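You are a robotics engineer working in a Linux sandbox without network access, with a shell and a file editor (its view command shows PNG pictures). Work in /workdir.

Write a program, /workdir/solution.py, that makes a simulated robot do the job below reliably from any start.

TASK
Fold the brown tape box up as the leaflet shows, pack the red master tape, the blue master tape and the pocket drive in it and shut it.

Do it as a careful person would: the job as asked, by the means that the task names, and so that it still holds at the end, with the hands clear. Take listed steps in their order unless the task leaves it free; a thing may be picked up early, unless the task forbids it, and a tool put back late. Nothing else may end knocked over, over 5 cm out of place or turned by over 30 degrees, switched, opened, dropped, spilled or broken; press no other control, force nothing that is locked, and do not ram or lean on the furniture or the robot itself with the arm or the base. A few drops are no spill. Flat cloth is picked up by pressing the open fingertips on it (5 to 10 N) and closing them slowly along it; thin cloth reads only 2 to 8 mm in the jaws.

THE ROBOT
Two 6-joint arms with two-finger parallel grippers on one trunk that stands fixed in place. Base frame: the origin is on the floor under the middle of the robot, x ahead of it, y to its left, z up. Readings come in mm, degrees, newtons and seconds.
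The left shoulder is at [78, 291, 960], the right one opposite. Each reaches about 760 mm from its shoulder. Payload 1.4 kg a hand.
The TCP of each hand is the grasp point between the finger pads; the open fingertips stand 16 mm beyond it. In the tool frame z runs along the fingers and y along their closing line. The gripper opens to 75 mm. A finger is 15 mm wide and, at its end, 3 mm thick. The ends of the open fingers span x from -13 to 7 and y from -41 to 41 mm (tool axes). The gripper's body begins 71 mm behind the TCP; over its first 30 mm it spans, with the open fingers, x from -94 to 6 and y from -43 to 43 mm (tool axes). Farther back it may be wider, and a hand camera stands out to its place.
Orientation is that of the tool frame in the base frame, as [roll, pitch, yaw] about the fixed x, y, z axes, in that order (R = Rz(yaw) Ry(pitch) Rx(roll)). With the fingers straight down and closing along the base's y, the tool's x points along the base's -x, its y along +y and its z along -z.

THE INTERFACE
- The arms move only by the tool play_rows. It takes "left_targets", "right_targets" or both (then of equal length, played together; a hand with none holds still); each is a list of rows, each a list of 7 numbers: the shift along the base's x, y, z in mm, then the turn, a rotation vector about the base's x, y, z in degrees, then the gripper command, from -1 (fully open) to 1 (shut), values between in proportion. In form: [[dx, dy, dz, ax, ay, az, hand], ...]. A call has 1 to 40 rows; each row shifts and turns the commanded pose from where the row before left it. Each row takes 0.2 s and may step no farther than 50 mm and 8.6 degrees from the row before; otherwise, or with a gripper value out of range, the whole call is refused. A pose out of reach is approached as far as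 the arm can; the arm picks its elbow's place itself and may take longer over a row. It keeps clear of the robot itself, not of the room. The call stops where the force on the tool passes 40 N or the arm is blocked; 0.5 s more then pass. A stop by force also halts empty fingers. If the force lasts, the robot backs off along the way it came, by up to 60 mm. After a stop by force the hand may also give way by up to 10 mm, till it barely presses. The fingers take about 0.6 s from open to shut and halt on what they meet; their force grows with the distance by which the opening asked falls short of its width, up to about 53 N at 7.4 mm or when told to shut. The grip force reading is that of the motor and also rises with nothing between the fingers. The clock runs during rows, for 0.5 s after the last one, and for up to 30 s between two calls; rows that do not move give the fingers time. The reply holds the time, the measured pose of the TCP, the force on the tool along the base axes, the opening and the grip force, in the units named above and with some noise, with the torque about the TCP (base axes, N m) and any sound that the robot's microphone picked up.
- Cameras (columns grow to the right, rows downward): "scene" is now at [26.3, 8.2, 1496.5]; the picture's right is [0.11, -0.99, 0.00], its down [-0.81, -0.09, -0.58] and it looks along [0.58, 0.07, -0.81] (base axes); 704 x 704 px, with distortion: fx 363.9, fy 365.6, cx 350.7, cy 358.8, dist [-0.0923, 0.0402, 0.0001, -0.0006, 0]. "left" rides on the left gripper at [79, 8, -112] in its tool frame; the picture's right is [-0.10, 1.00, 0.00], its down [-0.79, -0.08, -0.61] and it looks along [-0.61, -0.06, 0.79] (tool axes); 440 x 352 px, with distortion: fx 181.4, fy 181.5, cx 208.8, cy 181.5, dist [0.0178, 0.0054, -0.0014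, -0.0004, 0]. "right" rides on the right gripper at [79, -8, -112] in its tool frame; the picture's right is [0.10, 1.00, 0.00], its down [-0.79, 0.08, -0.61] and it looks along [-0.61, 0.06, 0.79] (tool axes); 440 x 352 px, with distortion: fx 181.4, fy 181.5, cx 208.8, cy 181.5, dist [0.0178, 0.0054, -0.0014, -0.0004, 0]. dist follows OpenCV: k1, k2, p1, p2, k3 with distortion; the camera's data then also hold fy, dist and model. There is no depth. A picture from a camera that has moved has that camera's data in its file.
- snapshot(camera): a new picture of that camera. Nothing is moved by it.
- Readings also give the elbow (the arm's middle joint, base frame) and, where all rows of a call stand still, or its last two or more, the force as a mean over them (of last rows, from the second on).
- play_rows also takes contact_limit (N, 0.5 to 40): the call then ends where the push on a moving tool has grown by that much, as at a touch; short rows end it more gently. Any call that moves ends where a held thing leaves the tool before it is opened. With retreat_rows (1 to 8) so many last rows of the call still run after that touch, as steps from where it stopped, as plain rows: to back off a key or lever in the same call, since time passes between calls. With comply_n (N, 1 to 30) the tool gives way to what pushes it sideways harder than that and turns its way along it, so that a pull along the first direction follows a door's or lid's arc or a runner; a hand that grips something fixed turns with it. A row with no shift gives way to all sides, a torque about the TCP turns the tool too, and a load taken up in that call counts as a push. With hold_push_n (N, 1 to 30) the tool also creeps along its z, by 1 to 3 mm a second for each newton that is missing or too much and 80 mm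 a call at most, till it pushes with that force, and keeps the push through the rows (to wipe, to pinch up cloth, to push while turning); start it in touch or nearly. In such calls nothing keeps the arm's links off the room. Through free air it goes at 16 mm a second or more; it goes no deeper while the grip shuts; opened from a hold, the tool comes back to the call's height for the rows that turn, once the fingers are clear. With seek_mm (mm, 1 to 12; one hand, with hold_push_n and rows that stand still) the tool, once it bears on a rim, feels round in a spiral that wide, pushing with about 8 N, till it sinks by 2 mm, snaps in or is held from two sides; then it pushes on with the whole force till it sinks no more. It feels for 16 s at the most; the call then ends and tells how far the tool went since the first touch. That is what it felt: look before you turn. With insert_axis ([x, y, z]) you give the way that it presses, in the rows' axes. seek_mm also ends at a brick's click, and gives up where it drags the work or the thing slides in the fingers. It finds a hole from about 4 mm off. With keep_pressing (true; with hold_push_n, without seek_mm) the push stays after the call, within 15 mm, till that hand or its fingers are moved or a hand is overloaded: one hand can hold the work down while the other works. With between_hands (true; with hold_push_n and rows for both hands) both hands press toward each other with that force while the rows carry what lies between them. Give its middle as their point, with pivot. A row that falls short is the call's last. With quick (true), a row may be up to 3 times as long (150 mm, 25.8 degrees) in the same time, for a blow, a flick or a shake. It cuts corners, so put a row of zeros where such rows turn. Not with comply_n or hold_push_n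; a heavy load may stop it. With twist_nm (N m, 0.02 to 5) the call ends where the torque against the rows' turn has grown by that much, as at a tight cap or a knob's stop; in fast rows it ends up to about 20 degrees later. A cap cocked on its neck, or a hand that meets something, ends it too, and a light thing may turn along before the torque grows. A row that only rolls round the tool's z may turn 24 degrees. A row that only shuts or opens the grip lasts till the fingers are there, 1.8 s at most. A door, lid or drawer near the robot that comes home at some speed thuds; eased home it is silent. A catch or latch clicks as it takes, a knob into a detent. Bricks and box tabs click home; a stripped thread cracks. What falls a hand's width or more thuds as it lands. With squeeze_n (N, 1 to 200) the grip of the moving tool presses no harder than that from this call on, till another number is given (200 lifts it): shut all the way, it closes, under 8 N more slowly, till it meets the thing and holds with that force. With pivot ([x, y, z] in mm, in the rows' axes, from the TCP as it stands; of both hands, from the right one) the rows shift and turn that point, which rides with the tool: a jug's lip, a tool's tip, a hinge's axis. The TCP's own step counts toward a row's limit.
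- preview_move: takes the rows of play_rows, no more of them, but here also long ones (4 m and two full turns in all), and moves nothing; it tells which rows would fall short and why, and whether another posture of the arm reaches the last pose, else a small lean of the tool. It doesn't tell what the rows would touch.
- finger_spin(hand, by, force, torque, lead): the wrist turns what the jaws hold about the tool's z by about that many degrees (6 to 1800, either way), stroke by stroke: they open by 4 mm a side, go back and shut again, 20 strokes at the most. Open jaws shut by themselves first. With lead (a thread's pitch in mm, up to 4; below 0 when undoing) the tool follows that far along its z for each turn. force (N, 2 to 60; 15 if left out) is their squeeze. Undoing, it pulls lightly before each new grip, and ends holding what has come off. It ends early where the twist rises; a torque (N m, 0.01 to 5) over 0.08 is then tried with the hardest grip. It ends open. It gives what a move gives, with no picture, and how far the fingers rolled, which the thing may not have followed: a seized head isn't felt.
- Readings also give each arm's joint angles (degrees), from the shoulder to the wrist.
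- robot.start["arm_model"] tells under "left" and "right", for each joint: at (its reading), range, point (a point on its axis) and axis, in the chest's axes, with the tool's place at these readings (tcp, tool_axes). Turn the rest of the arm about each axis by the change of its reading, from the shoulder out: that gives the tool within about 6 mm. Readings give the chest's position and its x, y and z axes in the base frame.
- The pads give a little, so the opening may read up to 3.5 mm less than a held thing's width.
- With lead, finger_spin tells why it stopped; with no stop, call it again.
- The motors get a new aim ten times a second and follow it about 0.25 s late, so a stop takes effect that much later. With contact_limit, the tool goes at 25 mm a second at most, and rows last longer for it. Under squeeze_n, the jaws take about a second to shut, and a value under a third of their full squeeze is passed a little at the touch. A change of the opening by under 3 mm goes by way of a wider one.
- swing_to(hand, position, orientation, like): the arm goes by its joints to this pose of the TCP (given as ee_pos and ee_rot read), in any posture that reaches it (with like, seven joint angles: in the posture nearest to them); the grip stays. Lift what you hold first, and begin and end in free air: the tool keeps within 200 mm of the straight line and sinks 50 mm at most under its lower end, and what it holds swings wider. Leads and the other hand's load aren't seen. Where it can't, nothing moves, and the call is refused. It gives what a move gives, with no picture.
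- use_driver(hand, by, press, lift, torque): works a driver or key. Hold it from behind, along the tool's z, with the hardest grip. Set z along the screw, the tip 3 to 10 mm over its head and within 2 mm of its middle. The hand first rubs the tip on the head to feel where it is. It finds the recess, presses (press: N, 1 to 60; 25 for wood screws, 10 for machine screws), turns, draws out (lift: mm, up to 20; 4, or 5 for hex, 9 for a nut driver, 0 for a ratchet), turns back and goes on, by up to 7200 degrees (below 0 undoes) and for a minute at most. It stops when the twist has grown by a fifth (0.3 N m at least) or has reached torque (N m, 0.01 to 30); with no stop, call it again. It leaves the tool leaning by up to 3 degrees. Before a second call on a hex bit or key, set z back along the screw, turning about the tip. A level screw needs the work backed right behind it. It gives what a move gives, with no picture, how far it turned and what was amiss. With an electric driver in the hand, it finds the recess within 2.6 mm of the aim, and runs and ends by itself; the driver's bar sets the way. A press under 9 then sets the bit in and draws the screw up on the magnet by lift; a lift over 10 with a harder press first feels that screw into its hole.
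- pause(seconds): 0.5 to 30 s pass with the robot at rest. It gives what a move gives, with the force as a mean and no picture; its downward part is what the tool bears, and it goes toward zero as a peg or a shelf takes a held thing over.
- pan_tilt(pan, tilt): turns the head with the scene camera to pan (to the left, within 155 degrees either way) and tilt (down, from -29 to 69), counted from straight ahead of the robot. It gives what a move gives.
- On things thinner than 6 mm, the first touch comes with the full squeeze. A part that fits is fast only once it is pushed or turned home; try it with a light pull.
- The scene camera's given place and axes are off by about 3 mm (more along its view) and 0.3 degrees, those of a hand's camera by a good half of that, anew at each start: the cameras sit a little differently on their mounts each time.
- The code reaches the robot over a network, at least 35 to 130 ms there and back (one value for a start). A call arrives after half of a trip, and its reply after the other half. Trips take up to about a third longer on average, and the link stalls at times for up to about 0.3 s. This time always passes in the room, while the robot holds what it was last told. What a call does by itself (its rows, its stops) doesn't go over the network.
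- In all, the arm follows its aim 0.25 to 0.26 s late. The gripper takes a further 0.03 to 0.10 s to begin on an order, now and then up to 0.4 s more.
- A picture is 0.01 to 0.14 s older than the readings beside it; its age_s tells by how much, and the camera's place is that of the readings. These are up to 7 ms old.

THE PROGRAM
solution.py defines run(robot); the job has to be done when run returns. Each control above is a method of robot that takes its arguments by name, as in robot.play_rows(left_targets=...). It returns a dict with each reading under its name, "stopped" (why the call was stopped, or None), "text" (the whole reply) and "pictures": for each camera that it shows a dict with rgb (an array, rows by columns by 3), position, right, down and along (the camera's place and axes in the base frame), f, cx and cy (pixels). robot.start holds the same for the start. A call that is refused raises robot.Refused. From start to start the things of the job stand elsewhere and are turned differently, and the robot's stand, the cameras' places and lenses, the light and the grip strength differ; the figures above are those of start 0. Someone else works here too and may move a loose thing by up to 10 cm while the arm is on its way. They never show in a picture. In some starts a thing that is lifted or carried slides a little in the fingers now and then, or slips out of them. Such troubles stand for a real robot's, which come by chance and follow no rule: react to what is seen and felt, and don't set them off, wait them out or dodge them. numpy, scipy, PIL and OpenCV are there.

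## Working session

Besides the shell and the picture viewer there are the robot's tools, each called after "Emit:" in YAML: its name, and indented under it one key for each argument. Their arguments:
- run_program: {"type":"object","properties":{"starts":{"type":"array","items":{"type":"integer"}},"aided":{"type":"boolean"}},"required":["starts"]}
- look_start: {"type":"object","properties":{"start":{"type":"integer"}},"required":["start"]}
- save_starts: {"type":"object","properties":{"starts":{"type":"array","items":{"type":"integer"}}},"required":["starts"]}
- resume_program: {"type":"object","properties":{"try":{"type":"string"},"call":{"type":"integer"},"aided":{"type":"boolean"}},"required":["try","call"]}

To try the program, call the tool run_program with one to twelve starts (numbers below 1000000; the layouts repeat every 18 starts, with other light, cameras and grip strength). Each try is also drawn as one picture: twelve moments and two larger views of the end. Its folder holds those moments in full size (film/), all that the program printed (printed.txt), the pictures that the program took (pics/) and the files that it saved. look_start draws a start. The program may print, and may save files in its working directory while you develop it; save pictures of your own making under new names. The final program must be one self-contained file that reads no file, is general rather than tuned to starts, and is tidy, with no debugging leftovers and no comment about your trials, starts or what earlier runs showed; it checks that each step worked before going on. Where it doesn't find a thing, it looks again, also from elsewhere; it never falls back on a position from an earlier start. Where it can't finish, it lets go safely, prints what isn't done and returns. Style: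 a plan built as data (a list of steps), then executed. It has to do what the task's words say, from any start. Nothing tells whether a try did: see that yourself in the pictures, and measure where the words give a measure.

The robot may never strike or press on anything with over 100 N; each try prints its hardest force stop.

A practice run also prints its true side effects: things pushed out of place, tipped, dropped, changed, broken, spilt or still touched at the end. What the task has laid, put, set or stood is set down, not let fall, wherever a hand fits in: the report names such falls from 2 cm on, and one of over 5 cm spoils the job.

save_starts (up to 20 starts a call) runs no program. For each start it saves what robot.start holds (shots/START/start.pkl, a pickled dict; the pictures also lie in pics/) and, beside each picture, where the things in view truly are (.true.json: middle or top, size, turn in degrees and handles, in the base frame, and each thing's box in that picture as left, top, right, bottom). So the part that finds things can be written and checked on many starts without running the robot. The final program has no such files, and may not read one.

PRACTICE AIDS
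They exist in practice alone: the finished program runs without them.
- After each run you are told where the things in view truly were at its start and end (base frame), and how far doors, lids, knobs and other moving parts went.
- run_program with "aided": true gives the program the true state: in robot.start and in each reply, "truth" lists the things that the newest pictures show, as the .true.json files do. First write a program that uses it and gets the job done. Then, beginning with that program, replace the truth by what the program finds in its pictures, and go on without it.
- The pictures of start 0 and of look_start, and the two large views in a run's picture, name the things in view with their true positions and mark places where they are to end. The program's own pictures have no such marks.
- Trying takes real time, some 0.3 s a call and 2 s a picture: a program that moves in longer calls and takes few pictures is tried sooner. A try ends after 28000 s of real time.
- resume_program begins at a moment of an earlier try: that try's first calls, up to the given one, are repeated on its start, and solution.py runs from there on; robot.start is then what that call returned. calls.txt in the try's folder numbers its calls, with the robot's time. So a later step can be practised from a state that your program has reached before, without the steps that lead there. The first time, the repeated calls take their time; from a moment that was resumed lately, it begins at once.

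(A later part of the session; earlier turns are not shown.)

```bash
cd /workdir && ls src dev && wc -l src/*.py dev/*.py && cat src/p1_core.py src/p2_rig.py
```

```text
dev:
ba.py
cam.py
common.py
core.py
d1.py
dry.py
e1.py
e10.py
e11.py
e12.py
e2.py
e3.py
e4.py
e5.py
e6.py
e7.py
e8.py
e9.py
f1.py
f2.py
f3.py
f4.py
fitk.py
flatfit.py
hv.py
kin.py
last.sh
lib.py
lib0.py
lib1.py
mk.sh
model.py
mont.py
rig0.py
t.py

src:
p1_core.py
p2_rig.py
p3_box.py
p4_eyes.py
p5_skills.py
p6_plan.py
zz_dev.py
   191 src/p1_core.py
   177 src/p2_rig.py
    72 src/p3_box.py
   288 src/p4_eyes.py
   258 src/p5_skills.py
     6 src/p6_plan.py
    59 src/zz_dev.py
    51 dev/ba.py
    22 dev/cam.py
    40 dev/common.py
   163 dev/core.py
    17 dev/d1.py
    43 dev/dry.py
    13 dev/e1.py
    42 dev/e10.py
    29 dev/e11.py
    37 dev/e12.py
    20 dev/e2.py
    18 dev/e3.py
    17 dev/e4.py
    28 dev/e5.py
    17 dev/e6.py
    28 dev/e7.py
    25 dev/e8.py
    23 dev/e9.py
    18 dev/f1.py
    14 dev/f2.py
     6 dev/f3.py
     3 dev/f4.py
    23 dev/fitk.py
    63 dev/flatfit.py
    12 dev/hv.py
    41 dev/kin.py
    14 dev/lib.py
    53 dev/lib0.py
    37 dev/lib1.py
    21 dev/model.py
     8 dev/mont.py
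    83 dev/rig0.py
    15 dev/t.py
  2095 total
import copy

import numpy as np
import cv2
from scipy.spatial.transform import Rotation
from scipy.ndimage import map_coordinates

X, Y, Z = np.eye(3)
HANDS = ("left", "right")


def vec(*values):
    return np.array(values, float)


def unit(v):
    v = np.asarray(v, float)
    return v / (np.linalg.norm(v) + 1e-12)


def turn(rotvec):
    """Rotation matrix of a rotation vector in degrees."""
    return cv2.Rodrigues(np.radians(np.asarray(rotvec, float)))[0]


def turn_of(matrix):
    """Rotation vector, in degrees, of a rotation matrix."""
    return Rotation.from_matrix(matrix).as_rotvec(degrees=True)


def rx(a):
    return turn(X * a)


def ry(a):
    return turn(Y * a)


def rz(a):
    return turn(Z * a)


def sind(a):
    return np.sin(np.radians(a))


def cosd(a):
    return np.cos(np.radians(a))


def atan2d(y, x):
    return np.degrees(np.arctan2(y, x))


def wrap(a, period=360.0):
    return (a + period / 2) % period - period / 2


DOWN = np.diag([-1.0, 1.0, -1.0])


# ---------------------------------------------------------------- arm kinematics

SHOULDER_OUT, UPPER_ARM, FOREARM, ELBOW_BEND, WRIST = 20.0, 264.0, 252.2, 13.76, 74.0
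TCP_FROM_WRIST = vec(44.0, 0, 166.3)
JOINT_LOW = vec(-100, -60, 24, -84.5, 6, -114.5)
JOINT_HIGH = vec(100, 112, 168, 84.5, 174, 114.5)


def side_of(hand):
    return 1.0 if hand == "left" else -1.0


def shoulder(hand):
    return vec(60, 300 * side_of(hand), 960)


def forward(hand, q):
    """TCP, tool axes, and a point and the axis of each joint."""
    s = side_of(hand)
    plane = rz(-s * q[0])
    p2 = shoulder(hand) + plane @ X * SHOULDER_OUT
    along = lambda a: plane @ vec(sind(a), 0, cosd(a))
    p3 = p2 + UPPER_ARM * along(q[1])
    p4 = p3 + FOREARM * along(q[1] + q[2] - ELBOW_BEND)
    pitch = q[1] + q[2] + q[3]
    p5 = p4 + WRIST * along(pitch)
    wrist = plane @ ry(pitch)
    R = wrist @ rx(s * (90 - q[4])) @ rz(-s * q[5])
    axes = [-s * Z, plane @ Y, plane @ Y, plane @ Y, -s * wrist @ X, -s * R @ Z]
    return p5 + R @ TCP_FROM_WRIST, R, np.array([shoulder(hand), p2, p3, p4, p5, p5]), np.array(axes)


def inverse(hand, p, R):
    """Joint angles for a pose, and by how much (mm or degrees) the pose is beyond the limits."""
    s = side_of(hand)
    w = p - R @ TCP_FROM_WRIST - shoulder(hand)
    azimuth = atan2d(w[1], w[0])
    local = rz(-azimuth) @ R
    pitch = atan2d(local[0, 2], local[2, 2]) % 360
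    lean = -np.degrees(np.arcsin(np.clip(local[1, 2], -1, 1)))
    roll = atan2d(local[1, 0], local[1, 1])
    r = np.hypot(w[0], w[1]) - SHOULDER_OUT - WRIST * sind(pitch)
    h = w[2] - WRIST * cosd(pitch)
    d = np.hypot(r, h)
    bend = np.degrees(np.arccos(np.clip((d * d - UPPER_ARM ** 2 - FOREARM ** 2) / (2 * UPPER_ARM * FOREARM), -1, 1)))
    q2 = atan2d(r, h) - atan2d(FOREARM * sind(bend), UPPER_ARM + FOREARM * cosd(bend))
    q3 = bend + ELBOW_BEND
    q = vec(-s * azimuth, q2, q3, wrap(pitch - q2 - q3), 90 - s * lean, -s * roll)
    excess = max(np.max(JOINT_LOW - q), np.max(q - JOINT_HIGH)) + max(0.0, d - UPPER_ARM - FOREARM)
    return q, excess


def nearest_joints(hand, p, R, point):
    """Joint angles that put a point of the tool at p; its orientation gives way at the limits."""
    q, excess = inverse(hand, p - R @ point, R)
    if excess <= 0:
        return q
    q = np.clip(q, JOINT_LOW, JOINT_HIGH)
    for _ in range(25):
        tcp, now, at, axes = forward(hand, q)
        here = tcp + now @ point
        error = np.r_[p - here, 0.25 * turn_of(R @ now.T)]
        J = np.vstack([np.radians(np.cross(axes, here - at)).T, 0.25 * axes.T])
        free = np.ones(6, bool)
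        for _ in range(3):
            step = np.linalg.solve((J * free).T @ (J * free) + 0.02 * np.eye(6), (J * free).T @ error)
            free &= ~(((q <= JOINT_LOW) & (step < 0)) | ((q >= JOINT_HIGH) & (step > 0)))
        step *= free * min(1.0, 10 / (np.abs(step).max() + 1e-9))
        q = np.clip(q + step, JOINT_LOW, JOINT_HIGH)
        if np.abs(step).max() < 0.02:
            break
    return q


def weight_torques(hand, q):
    """Torque of the arm's own weight, in N m, about its three pitch joints."""
    tcp, R, at, axes = forward(hand, q)
    centres = np.array([(at[1] + at[2]) / 2, (at[2] + at[3]) / 2, at[4], tcp + R @ vec(-40, 0, -100)])
    weights = 9.81e-3 * vec(1.2, 0.9, 0.7, 0.9)
    outward = np.cross(axes[1], Z)
    return vec(*[weights[j:] @ ((centres[j:] - at[j + 1]) @ outward) for j in range(3)])


def bent(hand, q, errors):
    """True joint angles for read ones; errors holds six offsets and three compliances."""
    sag = np.zeros(6)
    sag[1:4] = errors[6:9] * weight_torques(hand, q)
    return q + errors[:6] + sag


def true_pose(hand, q, errors):
    tcp, R, _, _ = forward(hand, bent(hand, q, errors))
    return tcp + errors[9:12], R


def joints_for(hand, p, R, point, errors):
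    """Read joint angles at which a point of the tool is truly at p."""
    q = np.clip(inverse(hand, p - R @ point, R)[0], JOINT_LOW, JOINT_HIGH)
    for _ in range(2):
        tcp, axes, _, _ = forward(hand, q)
        true_tcp, true_axes = true_pose(hand, q, errors)
        shift = true_tcp + true_axes @ point - tcp - axes @ point
        q = nearest_joints(hand, p - shift, axes @ true_axes.T @ R, point)
    return q


class Frame:
    """An origin and axes in the base frame."""

    def __init__(self, origin, axes):
        self.origin, self.axes = np.asarray(origin, float), axes

    def at(self, x, y, z=0.0):
        return self.origin + self.axes @ vec(x, y, z)

    def local(self, points):
        return (points - self.origin) @ self.axes

    def world(self, points):
        return points @ self.axes.T + self.origin

    def seen_from(self, other):
        return Frame(other.local(self.origin), other.axes.T @ self.axes)

    def nudged(self, change):
        """Shifted and turned along its own axes."""
        return Frame(self.at(*change[:3]), self.axes @ turn(change[3:6]))

    def child(self, x, y, yaw):
        return Frame(self.at(x, y), self.axes @ rz(yaw))


# ---------------------------------------------------------------- moving the arms

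TABLE = 750.0
OPEN = 75.0
TIP = vec(0, 0, 16)
COMPLIANCE = vec(0.72, 0.72, 0.72, 5.7, 5.7, 5.7)       # degrees per N m
STICTION = vec(0.22, 0.33, 0.33, 0.22, 0.28, 0.3)       # degrees that a joint trails its order
PARKED = {"left": vec(190, 440, 990), "right": vec(190, -440, 990)}


class Trouble(Exception):
    """A step did not go as planned."""


def fingertip(side, opening):
    """The inner edge of one fingertip in the tool frame; side is the sign of its y."""
    return vec(0, side * opening / 2, 16)


class Goal:
    """Where a point of the tool is to be, the opening ordered, and the forces to exert.

    The joints are soft, so a force is exerted by ordering them beyond the pose by what it bends them.
    loads lists pairs of a point of the tool and a force along the base axes.
    """

    def __init__(self, place, axes, opening, point=TIP, loads=(), pace=25.0, rows=1):
        self.place, self.axes, self.opening, self.point = np.asarray(place, float), axes, opening, point
        self.force = sum((np.asarray(f, float) for _, f in loads), np.zeros(3))
        self.torque = sum((np.cross(axes @ (at - point), f) for at, f in loads), np.zeros(3))
        self.pace, self.rows = pace, rows

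    def but(self, **changes):
        other = copy.copy(self)
        other.__dict__.update(changes)
        return other

    def about(self, point):
        """The same goal, told for another point of the tool."""
        shift = self.axes @ (point - self.point)
        return self.but(place=self.place + shift, point=point, torque=self.torque - np.cross(shift, self.force))

    def eased(self, rows=3):
        return self.but(force=np.zeros(3), torque=np.zeros(3), rows=rows)

    def toward(self, other, share):
        mixed = {name: getattr(self, name) + share * (getattr(other, name) - getattr(self, name))
                 for name in ("place", "opening", "point", "force", "torque")}
        return other.but(axes=turn(share * turn_of(other.axes @ self.axes.T)) @ self.axes, **mixed)


class Rig:
    """Moves the hands to true poses, given the errors of the arms' readings."""

    def __init__(self, robot):
        self.robot = robot
        self.reading = robot.start
        self.errors = {hand: np.zeros(12) for hand in HANDS}
        self.ordered, self.wanted, self.drift, self.goal = {}, {}, {}, {}
        for hand in HANDS:
            self.restart(hand, min(OPEN, self.width(hand)))

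    def restart(self, hand, opening):
        """Takes the measured pose for the ordered one."""
        self.ordered[hand] = self.wanted[hand] = self.joints(hand)
        self.drift[hand] = np.zeros(6)
        self.goal[hand] = Goal(self.where(hand), self.pose(hand)[1], opening)

    def joints(self, hand):
        return np.array(self.reading[hand + "_joint angles"])[[0, 1, 3, 4, 5, 6]]

    def width(self, hand):
        return self.reading[hand + "_grip_width"]

    def force(self, hand):
        return np.array(self.reading[hand + "_contact_force"])

    def pose(self, hand):
        return true_pose(hand, self.joints(hand), self.errors[hand])

    def where(self, hand, point=TIP):
        tcp, axes = self.pose(hand)
        return tcp + axes @ point

    def joints_at(self, hand, goal):
        return joints_for(hand, goal.place, goal.axes, goal.point, self.errors[hand])

    def reaches(self, hand, goal):
        """Whether the arm can take a goal's pose with room left in its joints."""
        q = self.joints_at(hand, goal)
        return bool(np.all(q > JOINT_LOW + 1) and np.all(q < JOINT_HIGH - 1))

    def order_for(self, hand, goal):
        """The joint angles to order for a goal, allowing for its loads and for friction."""
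        q = self.joints_at(hand, goal)
        self.drift[hand] = np.clip(self.drift[hand] + (q - self.wanted[hand]) / 0.6, -1, 1)
        self.wanted[hand] = q
        tcp, R, at, axes = forward(hand, q)
        torques = (np.cross(axes, tcp + R @ goal.point - at) @ goal.force + axes @ goal.torque) / 1000
        return np.clip(q + COMPLIANCE * torques + STICTION * self.drift[hand], JOINT_LOW - 0.3, JOINT_HIGH + 0.3)

    def line(self, hand, goals):
        """Goals, one a row, along straight lines through the given ones."""
        steps, last = [], self.goal[hand]
        for goal in goals:
            if np.abs(goal.point - last.point)[[0, 2]].max() > 0.1:
                last = last.about(goal.point)
            turned = np.linalg.norm(turn_of(goal.axes @ last.axes.T))
            moved = np.linalg.norm(goal.place - last.place)
            count = int(np.ceil(max(goal.rows, moved / goal.pace, turned / min(7.0, goal.pace / 2.5)) - 1e-6))
            steps += [last.toward(goal, i / count) for i in range(1, count + 1)]
            last = goal
        return steps

    def swing(self, hand, goal, height):
        """Goals that rise to a height over the table, turn the wrist the way that it can, and sink to a goal."""
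        start = self.goal[hand].eased(1).about(goal.point)
        ends = [g.but(place=vec(*g.place[:2], max(g.place[2], TABLE + height)), pace=40.0) for g in (start, goal)]
        first, last = (self.joints_at(hand, g) for g in ends)
        count = int(np.ceil(max(1, np.linalg.norm(ends[1].place - ends[0].place) / 40, np.abs(last - first)[3:].max() / 7)))
        across = [ends[0].toward(ends[1], i / count).but(
            axes=true_pose(hand, first + (last - first) * i / count, self.errors[hand])[1], pace=45.0, rows=1)
            for i in range(1, count + 1)]
        return ends[:1] * int(ends[0].place[2] > start.place[2] + 1) + across + [goal]

    def move(self, squeeze=None, **ways):
        """Takes the hands through their lists of goals, together."""
        steps = {hand: self.line(hand, goals) for hand, goals in ways.items()}
        rows = {hand: [] for hand in ways}
        for i in range(max(map(len, steps.values()))):
            orders, parts = {}, 1
            for hand in ways:
                self.goal[hand] = steps[hand][min(i, len(steps[hand]) - 1)]
                orders[hand] = self.order_for(hand, self.goal[hand])
                (a, A), (b, B) = (forward(hand, q)[:2] for q in (self.ordered[hand], orders[hand]))
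                parts = max(parts, np.linalg.norm(b - a) / 48, np.linalg.norm(turn_of(B @ A.T)) / 8.3)
            for hand in ways:
                poses = [forward(hand, q)[:2] for q in np.linspace(self.ordered[hand], orders[hand], int(np.ceil(parts)) + 1)]
                grip = float(np.clip(1 - 2 * self.goal[hand].opening / OPEN, -1, 1))
                rows[hand] += [[*map(float, b - a), *map(float, turn_of(B @ A.T)), grip]
                               for (a, A), (b, B) in zip(poses, poses[1:])]
                self.ordered[hand] = orders[hand]
        options = {} if squeeze is None else {"squeeze_n": squeeze}
        for i in range(0, max(map(len, rows.values())), 40):
            self.reading = self.robot.play_rows(**{hand + "_targets": r[i:i + 40] for hand, r in rows.items()}, **options)
            reasons = [str(why) for key, why in self.reading.items() if why and (key == "stopped" or "reach" in key)]
            if reasons:
                self.back_off()
                raise Trouble("a move was stopped: " + reasons[0])

    def back_off(self):
        """After a stop the ordered poses are unknown: lets go, lifts the hands clear and measures where they hang."""
        for hand in HANDS:
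            low = self.where(hand)[2] < TABLE + 120
            opening = min(OPEN, self.width(hand) + 14) if low else self.goal[hand].opening
            grip = float(1 - 2 * opening / OPEN)
            away = 5.0 if self.where(hand)[0] < 300 else 0.0
            rows = [[0, 0, 0, 0, 0, 0, grip]] * 2 + [[away, 0, 13, 0, 0, 0, grip]] * (5 if low else 1) + [[0, 0, 0, 0, 0, 0, grip]] * 2
            before = self.joints(hand)
            self.reading = self.robot.play_rows(**{hand + "_targets": rows})
            self.restart(hand, opening)
            self.drift[hand] = np.clip((self.joints(hand) - before) / 0.6, -1, 1)
            self.ordered[hand] = self.ordered[hand] + STICTION * self.drift[hand]

    def go(self, hand, *goals, squeeze=None):
        self.move(squeeze, **{hand: goals})

    def travel(self, height=90.0, **goals):
        self.move(200, **{hand: self.swing(hand, goal, height) for hand, goal in goals.items()})

    def wait(self, seconds):
        self.reading = self.robot.pause(seconds=seconds)

    def park(self, *hands):
        self.travel(130.0, **{hand: Goal(PARKED[hand], DOWN, OPEN) for hand in hands})
```

```bash
cd /workdir && cat src/p3_box.py src/p4_eyes.py dev/lib.py /tmp/t1.py
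```

```text
# ---------------------------------------------------------------- the box

CARD = 3.0


def mirrored(half):
    return half + [(-x, y) for x, y in half[::-1]]


def box_panels():
    """For each panel of the flat blank: its parent, a point and the axis of its crease, and its outline.

    The box's x runs across it, away from the robot; its y runs from the front wall to the lid.
    """
    panels = {}

    def add(name, parent, pivot, axis, outline):
        panels[name] = (parent, vec(*pivot, 0), vec(*axis, 0), np.array([(x, y, 0.0) for x, y in outline]))

    add("base", None, (0, 0), (1, 0), mirrored([(91.5, -97), (91.5, 96)]))
    add("front wall", "base", (0, -97), (-1, 0), mirrored([(93, -148), (93, -97)]))
    add("wall top", "front wall", (0, -148), (-1, 0), mirrored([(90, -154.5), (90, -148)]))
    add("inner wall", "wall top", (0, -154.5), (-1, 0),
        mirrored([(32, -204.5), (33, -207.5), (67, -207.5), (68, -204.5), (87, -204.5), (89.5, -154.5)]))
    add("back wall", "base", (0, 96), (1, 0), mirrored([(92, 96), (92, 147)]))
    add("lid", "back wall", (0, 147), (1, 0), mirrored([(87.5, 147), (87.5, 331)]))
    add("flap", "lid", (0, 331), (1, 0), mirrored([(82, 331), (71, 371)]))
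    for s, name in ((1, "far"), (-1, "near")):
        def sided(outline):
            return [(s * x, y) for x, y in outline][::s]
        add(name + " side", "base", (s * 91.5, 0), (0, -s), sided([(91.5, -93.5), (143, -93.5), (143, 93), (91.5, 93)]))
        add(name + " front ear", name + " side", (0, -93.5), (-1, 0),
            sided([(94.5, -154), (131.5, -154), (141.5, -134), (141.5, -93.5), (94.5, -93.5)]))
        add(name + " back ear", name + " side", (0, 93), (1, 0),
            sided([(94.5, 93), (141.1, 93), (141.1, 131.5), (131.3, 151), (94.5, 151)]))
        add(name + " wing", "lid", (s * 86.5, 0), (0, -s),
            sided([(86.5, 151), (104, 160), (119, 178), (130, 199), (130, 306), (86.5, 323)]))
    return panels


PANELS = box_panels()
CREASES = [name for name in PANELS if name != "base"]


def placed_panels(angles):
    """The frame of each panel's middle plane in the box's frame, for the angles of the creases."""
    frames = {"base": Frame(Z * CARD / 2, np.eye(3))}
    for name, angle in zip(CREASES, angles):
        parent, pivot, axis, _ = PANELS[name]
        bend, above = turn(axis * angle), frames[parent]
        frames[name] = Frame(above.origin + above.axes @ (pivot - bend @ pivot), above.axes @ bend)
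    return frames


def rim_points(outline, step=6.0):
    """Points along an outline, with its direction at each."""
    points, directions = [], []
    for a, b in zip(outline, np.roll(outline, -1, 0)):
        length = np.linalg.norm(b - a)
        count = int(length / step)
        points += [a + (b - a) * (i + 0.5) / count for i in range(count)]
        directions += [(b - a) / length] * count
    return np.array(points), np.array(directions)


RIMS = {name: rim_points(panel[3]) for name, panel in PANELS.items()}


def on_table(pose):
    return Frame(vec(*pose[:2], TABLE), rz(pose[2]))


# ---------------------------------------------------------------- seeing

def gripper_parts(opening):
    """Corners, in the tool frame, of convex pieces that cover a gripper."""
    parts = [[(x, y, z) for x in (-94, 8) for y in (-49, 49) for z in (-69, -108)],
             [(x, y, z) for x in (-78, -10) for y in (-34, 34) for z in (-100, -160)]]
    for s in (1, -1):
        levels = ((-6, 3, 4, 17), (-27, 4, 10, -10), (-78, 7, 26, -75))
        parts.append([(x, s * (opening / 2 + y), z) for low, high, thick, z in levels for x in (low, high) for y in (-1, thick)])
    return [np.array(part, float) for part in parts]


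CUBE = np.array([(x, y, z) for x in (-1, 1) for y in (-1, 1) for z in (-1, 1)], float)


class View:
    """A picture, with the arms' readings at its time."""

    def __init__(self, camera, picture, rig):
        self.camera, self.picture = camera, picture
        self.rgb = picture["rgb"].astype(np.float32)
        self.joints = {hand: rig.joints(hand) for hand in HANDS}
        self.openings = {hand: rig.width(hand) for hand in HANDS}
        u, _, vt = np.linalg.svd(np.stack([picture[name] for name in ("right", "down", "along")], 1))
        self.given = Frame(picture["position"], u @ vt)
        self.brown = cv2.GaussianBlur(self.rgb[..., 0] - 0.55 * self.rgb[..., 2], (0, 0), 0.7)
        self.light = cv2.GaussianBlur(self.rgb[..., 0], (0, 0), 2.0) + 25

    def pixels(self, points):
        """Where points, given in the camera's frame, show."""
        p = self.picture
        depth = np.maximum(points[..., 2], 8.0)
        x, y = points[..., 0] / depth, points[..., 1] / depth
        k1, k2, p1, p2, _ = p["dist"]
        r = np.minimum(x * x + y * y, 2.5)
        scale = 1 + k1 * r + k2 * r * r
        return np.stack([p["f"] * (x * scale + 2 * p1 * x * y + p2 * (r + 2 * x * x)) + p["cx"],
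                         p["fy"] * (y * scale + p1 * (r + 2 * y * y) + 2 * p2 * x * y) + p["cy"]], -1)

    def blank_mask(self):
        return np.zeros(self.rgb.shape[:2], np.uint8)

    def paint(self, mask, points):
        """Fills the convex hull of points, given in the camera's frame."""
        points = points[points[:, 2] > 8]
        if len(points) > 2:
            hull = cv2.convexHull(np.round(np.clip(self.pixels(points), -4000, 4000) * 4).astype(np.int32))
            cv2.fillConvexPoly(mask, hull, 1, shift=2)


def sample(image, pixels, order=1, outside=0.0):
    return map_coordinates(image, [pixels[..., 1], pixels[..., 0]], order=order, cval=outside)


class Outline:
    """Points on the box's silhouette in a view, for a camera pose in the box's frame and the creases' angles."""

    def __init__(self, view, camera, angles, hidden):
        self.view, frames, covered = view, placed_panels(angles), view.blank_mask()
        found = []
        for index, (name, frame) in enumerate(frames.items()):
            points, directions = RIMS[name]
            seen = frame.seen_from(camera)
            body = np.vstack([points, PANELS[name][3][np.abs(PANELS[name][3][:, 1] + 207.5) > 0.1]])
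            view.paint(covered, seen.world(np.vstack([body + Z * CARD / 2, body - Z * CARD / 2])))
            middle = view.pixels(seen.world(points))
            along = view.pixels(seen.world(points + directions)) - middle
            scale = np.linalg.norm(along, axis=1) + 1e-9
            normal = along[:, ::-1] * vec(1, -1) / scale[:, None] * np.sign(seen.origin @ seen.axes[:, 2])
            outward = np.sign(((view.pixels(seen.world(points + Z)) - middle) * normal).sum(1))
            face = np.where(outward * frame.axes[2, 2] < -0.7, -outward, outward)
            usable = (seen.world(points)[:, 2] > 40) & (scale > 0.1)
            found.append(np.column_stack([np.full(len(points), index), points + np.outer(face, Z) * CARD / 2, normal,
                                          np.minimum(1.0, 1.5 * scale)])[usable])
        found = np.vstack(found)
        self.panel, self.points, self.normals, self.weights = found[:, 0].astype(int), found[:, 1:4], found[:, 4:6], found[:, 6]
        pixels = self.pixels(camera, angles)
        keep = np.ones(len(pixels), bool)
        for reach in (3.0, 5.0):
            keep &= sample(covered, pixels + reach * self.normals, 0) == 0
        for reach in (-3.0, 3.0):
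            keep &= sample(hidden, pixels + reach * self.normals, 0, 1) == 0
        for name in ("panel", "points", "normals", "weights"):
            setattr(self, name, getattr(self, name)[keep])
        self.at, self.hidden = pixels[keep], hidden

    def in_box(self, angles):
        frames = list(placed_panels(angles).values())
        axes, origins = np.array([f.axes for f in frames]), np.array([f.origin for f in frames])
        return np.einsum("nij,nj->ni", axes[self.panel], self.points) + origins[self.panel]

    def pixels(self, camera, angles):
        return self.view.pixels(camera.local(self.in_box(angles)))

    def profiles(self, reach):
        """How sharply card ends, from 0 to 1, at each half pixel along each point's normal."""
        offsets = np.arange(-reach - 1, reach + 1.1, 0.5)
        pixels = self.at[:, None] + self.normals[:, None] * offsets[:, None]
        brown = sample(self.view.brown, pixels)
        clear = sample(self.hidden, pixels, 0, 1) == 0
        drop = (brown[:, :-4] - brown[:, 4:]) * clear[:, :-4] * clear[:, 4:]
        return offsets[2:-2], drop, np.tanh(np.maximum(drop, 0) / (0.16 * sample(self.view.light, pixels[:, 2:-2], outside=25)))

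    def support(self, reach=1.5):
        """For each point, how well the picture shows an edge there."""
        return self.profiles(reach)[2].max(1) if len(self.at) else np.zeros(0)


POSE, ANGLES = slice(0, 3), slice(3, 3 + len(CREASES))
ARM = {"left": slice(18, 30), "right": slice(30, 42)}
MOUNT = {"left": slice(42, 48), "right": slice(48, 54), "scene": slice(54, 60)}


class Eyes:
    """A Kalman filter over the box's pose, its creases, and the errors of the arms and cameras."""

    def __init__(self, rig):
        self.rig, self.state, spread = rig, np.zeros(60), np.full(60, 0.02)
        for hand in HANDS:
            self.state[ARM[hand]][6:9] = 0.03, 0.25, 0.5
            spread[ARM[hand]] = 1.0, 1.0, 1.2, 2.5, 2.0, 2.0, 0.08, 0.15, 0.4, 14, 10, 8
            spread[MOUNT[hand]] = 1.3, 1.3, 1.8, 0.17, 0.17, 0.17
            rig.errors[hand] = self.state[ARM[hand]]
        spread[MOUNT["scene"]] = 2.5, 2.5, 3.5, 0.25, 0.25, 0.25
        self.covariance = np.diag(spread ** 2)
        self.random = np.random.default_rng(0)

    @property
    def pose(self):
        return self.state[POSE].copy()

    @property
    def box(self):
        return on_table(self.pose)

    def angle(self, crease):
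        return self.state[ANGLES][CREASES.index(crease)]

    def expect(self, index, value, spread):
        self.state[index] = value
        self.covariance[index, :] = self.covariance[:, index] = 0
        self.covariance[index, index] = spread ** 2

    def folded(self, crease, angle, spread=3.0):
        self.expect(ANGLES.start + CREASES.index(crease), angle, spread)

    def moved(self, pose=None, spread=4.0):
        """The box was touched, or put at a pose."""
        if pose is not None:
            self.state[POSE] = pose
        self.covariance[POSE, POSE] += np.diag(vec(spread, spread, spread / 3) ** 2)

    def take(self, camera):
        return View(camera, self.rig.robot.snapshot(camera=camera)["pictures"][camera], self.rig)

    def camera(self, view, state=None):
        """Where a view's camera truly is."""
        state = self.state if state is None else state
        frame = view.given
        if view.camera in HANDS:
            q = view.joints[view.camera]
            read, true = Frame(*forward(view.camera, q)[:2]), Frame(*true_pose(view.camera, q, state[ARM[view.camera]]))
            mount = frame.seen_from(read)
            frame = Frame(true.at(*mount.origin), true.axes @ mount.axes)
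        return frame.nudged(state[MOUNT[view.camera]])

    def hidden(self, view):
        """The part of a view that the robot itself covers."""
        mask, camera = view.blank_mask(), self.camera(view)
        for hand in HANDS:
            errors = self.state[ARM[hand]]
            tcp, axes, joints, _ = forward(hand, bent(hand, view.joints[hand], errors))
            tool = Frame(tcp + errors[9:12], axes).seen_from(camera)
            parts = gripper_parts(view.openings[hand])
            if hand != view.camera:
                parts.append(np.vstack([vec(85, 0, -118) + 28 * CUBE, vec(-10, 0, -135) + 14 * CUBE]))
                for a, b, radius in zip(joints[1:4], joints[2:5], (48, 42, 42)):
                    ends = camera.local(np.array([a, b]) + errors[9:12])
                    view.paint(mask, np.vstack([end + radius * CUBE for end in np.linspace(*ends, 4)]))
            for part in parts:
                view.paint(mask, tool.world(part))
        return cv2.dilate(mask, np.ones((5, 5), np.uint8))

    def outline(self, view, angles=None):
        return Outline(view, self.camera(view).seen_from(self.box), self.state[ANGLES] if angles is None else angles,
                       self.hidden(view))

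    def fit(self, view):
        """Fits the box's silhouette to a view; if most of it is found, takes that into the filter and says so."""
        hidden = self.hidden(view)
        seen = lambda state: self.camera(view, state).seen_from(on_table(state[POSE]))
        camera, angles = seen(self.state), self.state[ANGLES].copy()
        # The fit's unknowns: a nudge of the camera, changes of the angles, and how far blur shifts all edges.
        link = np.zeros((22, 60))
        for i in range(60):
            other = seen(self.state + 0.01 * np.eye(60)[i]).seen_from(camera)
            link[:6, i] = np.r_[other.origin, turn_of(other.axes)] / 0.01
        link[6:21, ANGLES] = np.eye(15)
        jitter = vec(0.6, 0.6, 0.6, 0.25, 0.25, 0.25) * (0.25 if view.camera == "scene" else 1.0)
        prior = link @ self.covariance @ link.T + np.diag(np.r_[jitter, np.zeros(15), 0.4] ** 2)
        firmness, change = np.linalg.inv(prior), np.zeros(22)
        for reach in (None, 6.0, 4.0, 2.5, 2.0):
            outline = Outline(view, camera.nudged(change), angles + change[6:21], hidden)
            if len(outline.at) < 25:
                return False
            shift = lambda c: ((outline.pixels(camera.nudged(c), angles + c[6:21]) - outline.at) * outline.normals).sum(1) + c[21]
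            slopes = np.stack([(shift(change + 0.05 * e) - change[21]) / 0.05 for e in np.eye(22)], 1)
            if reach is None:
                change = self.search(outline, slopes, prior)
                continue
            offsets, drop, sharp = outline.profiles(reach + 1)
            peak = np.clip((np.maximum(drop, 0) * np.exp(-0.5 * (offsets / reach) ** 2)).argmax(1), 1, len(offsets) - 2)
            before, best, after = (drop[np.arange(len(peak)), peak + k] for k in (-1, 0, 1))
            edge = offsets[peak] + 0.5 * np.clip(0.5 * (before - after) / np.minimum(before - 2 * best + after, -1e-6), -1, 1)
            trust = outline.weights * sharp[np.arange(len(peak)), peak] ** 2
            step = np.zeros(22)
            for _ in range(6):
                weights = 0.6 * trust / (1 + ((edge - change[21] - slopes @ step) / (0.35 * reach)) ** 2) ** 2
                information = slopes.T @ (slopes * weights[:, None]) + firmness
                step = np.linalg.solve(information, slopes.T @ (weights * (edge - change[21])) - firmness @ change)
            change = change + step
        self.share = np.average(outline.support(), weights=outline.weights)
        self.surprise = change @ firmness @ change
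        if self.share < 0.55 or self.surprise > 80:
            return False
        gain = self.covariance @ link.T @ firmness
        self.state += gain @ change
        self.covariance -= gain @ (prior - np.linalg.inv(information)) @ gain.T
        return True

    def search(self, outline, slopes, prior):
        """The change, among those that the prior allows, that lays the most points on edges."""
        reach = float(np.clip(np.ceil(3 * np.sqrt(np.einsum("ij,jk,ik->i", slopes, prior, slopes)).max()), 4, 45))
        offsets, _, sharp = outline.profiles(reach)
        root, middle, spread = np.linalg.cholesky(prior), np.zeros(22), 1.3 * np.eye(22)
        for blur in np.geomspace(reach / 6, 0.8, 7):
            soft = cv2.GaussianBlur(cv2.dilate(sharp, np.ones((1, 2 * int(blur) + 1))), (0, 1), 2 * blur) * outline.weights[:, None]
            trials = middle + self.random.normal(size=(1200, 22)) @ spread.T
            index = np.clip(np.round((trials @ (slopes @ root).T - offsets[0]) * 2), 0, len(offsets) - 1).astype(int)
            scores = soft[np.arange(len(soft)), index].sum(1) - 0.3 * (trials ** 2).sum(1)
            best = trials[np.argsort(-scores)[:60]]
            middle, spread = best.mean(0), np.linalg.cholesky(1.3 * np.cov(best.T) + 1e-4 * np.eye(22))
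        return root @ middle

    def scan(self, view, crease, candidates):
        """Sets a crease to the candidate angle at which its panels' edges best match a view."""
        camera, hidden, scores = self.camera(view).seen_from(self.box), self.hidden(view), []
        for candidate in candidates:
            angles = self.state[ANGLES].copy()
            angles[CREASES.index(crease)] = candidate
            outline = Outline(view, camera, angles, hidden)
            scores.append(outline.weights @ (outline.support(2.0) - 0.45))
        self.folded(crease, candidates[int(np.argmax(scores))], 4.0)

    def overhead(self, view, image, corner, size, pitch, height):
        """An image of a view, redrawn as from above at a height; rows run along x, columns along y."""
        xs, ys = (corner[i] + pitch * np.arange(int(size[i] / pitch)) for i in range(2))
        grid = np.stack([*np.meshgrid(xs, ys, indexing="ij"), np.full((len(xs), len(ys)), TABLE + height)], -1)
        pixels = view.pixels(self.camera(view).local(grid)).astype(np.float32)
        clear = cv2.remap(1 - self.hidden(view), pixels, None, cv2.INTER_NEAREST)
        return cv2.remap(image, pixels, None, cv2.INTER_LINEAR, borderMode=cv2.BORDER_REPLICATE), clear

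    def locate(self, view):
        """Searches the whole desk for the box, as it is now folded."""
        corner, pitch, margin = vec(-200, -560), 4.0, 110
        image, clear = self.overhead(view, np.dstack([view.brown, view.light]), corner, (1320, 1440), pitch, CARD)
        brown = cv2.GaussianBlur(image[..., 0], (0, 0), 1.0)
        slope = np.stack(np.gradient(brown), -1) / (0.05 * image[..., 1:]) * cv2.erode(clear, np.ones((5, 5)))[..., None]
        ways = [np.tanh(-slope @ vec(cosd(a), sind(a))).astype(np.float32) for a in range(0, 360, 15)]
        camera, best = self.camera(view), (-np.inf, None)
        rows, columns = (n - 2 * margin for n in brown.shape)
        for yaw in np.arange(-60, 61, 2.0):
            box = on_table((430, 130, yaw))
            outline = Outline(view, camera.seen_from(box), self.state[ANGLES], view.blank_mask())
            rays = box.world(outline.in_box(self.state[ANGLES])) - camera.origin
            spots = camera.origin + rays * (TABLE + CARD - camera.origin[2]) / rays[:, 2:]
            planes = np.cross(camera.axes[:, :2] @ (outline.normals[:, ::-1] * vec(-1, 1)).T, rays.T, axis=0).T
            score = np.zeros((rows, columns), np.float32)
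            for (i, j), plane in zip(np.round((spots - box.origin)[:, :2] / pitch).astype(int) + margin, planes):
                score += ways[int(round(atan2d(plane[1], plane[0]) / 15)) % 24][i:i + rows, j:j + columns]
            if score.max() / len(spots) > best[0]:
                cell = np.array(np.unravel_index(score.argmax(), score.shape))
                best = score.max() / len(spots), (*(corner + pitch * (cell + margin)), yaw)
        for index, (value, spread) in enumerate(zip(best[1], (8.0, 8.0, 3.0))):
            self.expect(index, value, spread)
        return self.fit(view)
import pickle,glob,time,json,sys
for f in ('p1_core','p2_rig','p3_box','p4_eyes'): exec(compile(open(f'/workdir/src/{f}.py').read(),f,'exec'))
np.set_printoptions(suppress=True,precision=1,linewidth=200)
class FakeRig(Rig):
    def __init__(s): s.errors={}
def truebox(T):
    b=[t for t in T if t['name']=='brown tape box'];return vec(*b[0]['centre'][:2],b[0]['yaw']) if b else None
def draw(E,v,k=1.5,angles=None):
    im=cv2.resize(((v.rgb/255.)**.7*255).astype('uint8'),None,fx=k,fy=k,interpolation=cv2.INTER_CUBIC);o=E.outline(v,angles)
    for u,s in zip(o.at,o.support()): cv2.circle(im,tuple(((u+.5)*k-.5).round().astype(int)),1,(0,255,0) if s>.5 else (255,0,0),-1)
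    cs,_=cv2.findContours(cv2.resize(E.hidden(v),None,fx=k,fy=k),cv2.RETR_LIST,cv2.CHAIN_APPROX_NONE);cv2.drawContours(im,cs,-1,(0,120,255),1)
    return im[::-1,::-1] if v.camera!='scene' else im[int(200*k):int(552*k),int(110*k):int(550*k)]
def sheet(ims,n=4,f='/workdir/pics/a.png'):
    ims=list(ims)+[ims[0]*0]*(-len(ims)%n);cv2.imwrite(f,np.vstack([np.hstack(ims[i:i+n]) for i in range(0,len(ims),n)])[:,:,::-1])
exec(open('/workdir/dev/lib.py').read())
ims=[]
for s in [0,2,5,8,9,13,15,17]:
    D=pickle.load(open(f'/workdir/runs/040_start{s}/data.pkl','rb'));rig=FakeRig();E=Eyes(rig);out=[]
    for k,d in enumerate(D):
        rig.reading=d['reading'];v=View(d['cam'],d['pic'],rig);t=time.time();E.share=E.surprise=0
        if k==0: ok=E.locate(v);print(s,ok,E.pose-truebox(d['truth']),'%.2f %.1fs'%(E.share,time.time()-t))
        else:
            p0=rig.where(d['cam']);ok=E.fit(v);out.append('%s%d %.2f/%.0f d%.1f'%(d['cam'][0],ok,E.share,E.surprise,np.linalg.norm(rig.where(d['cam'])-p0)))
        if s in(2,15) and k in(0,2,4,6): ims.append(draw(E,v,1))
    print('   ',' | '.join(out),'%.1fs'%(time.time()-t));print('   ',E.pose-truebox(D[0]['truth']),E.state[ARM['left']].round(2),E.state[ARM['right']].round(2))
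sheet(ims)
```

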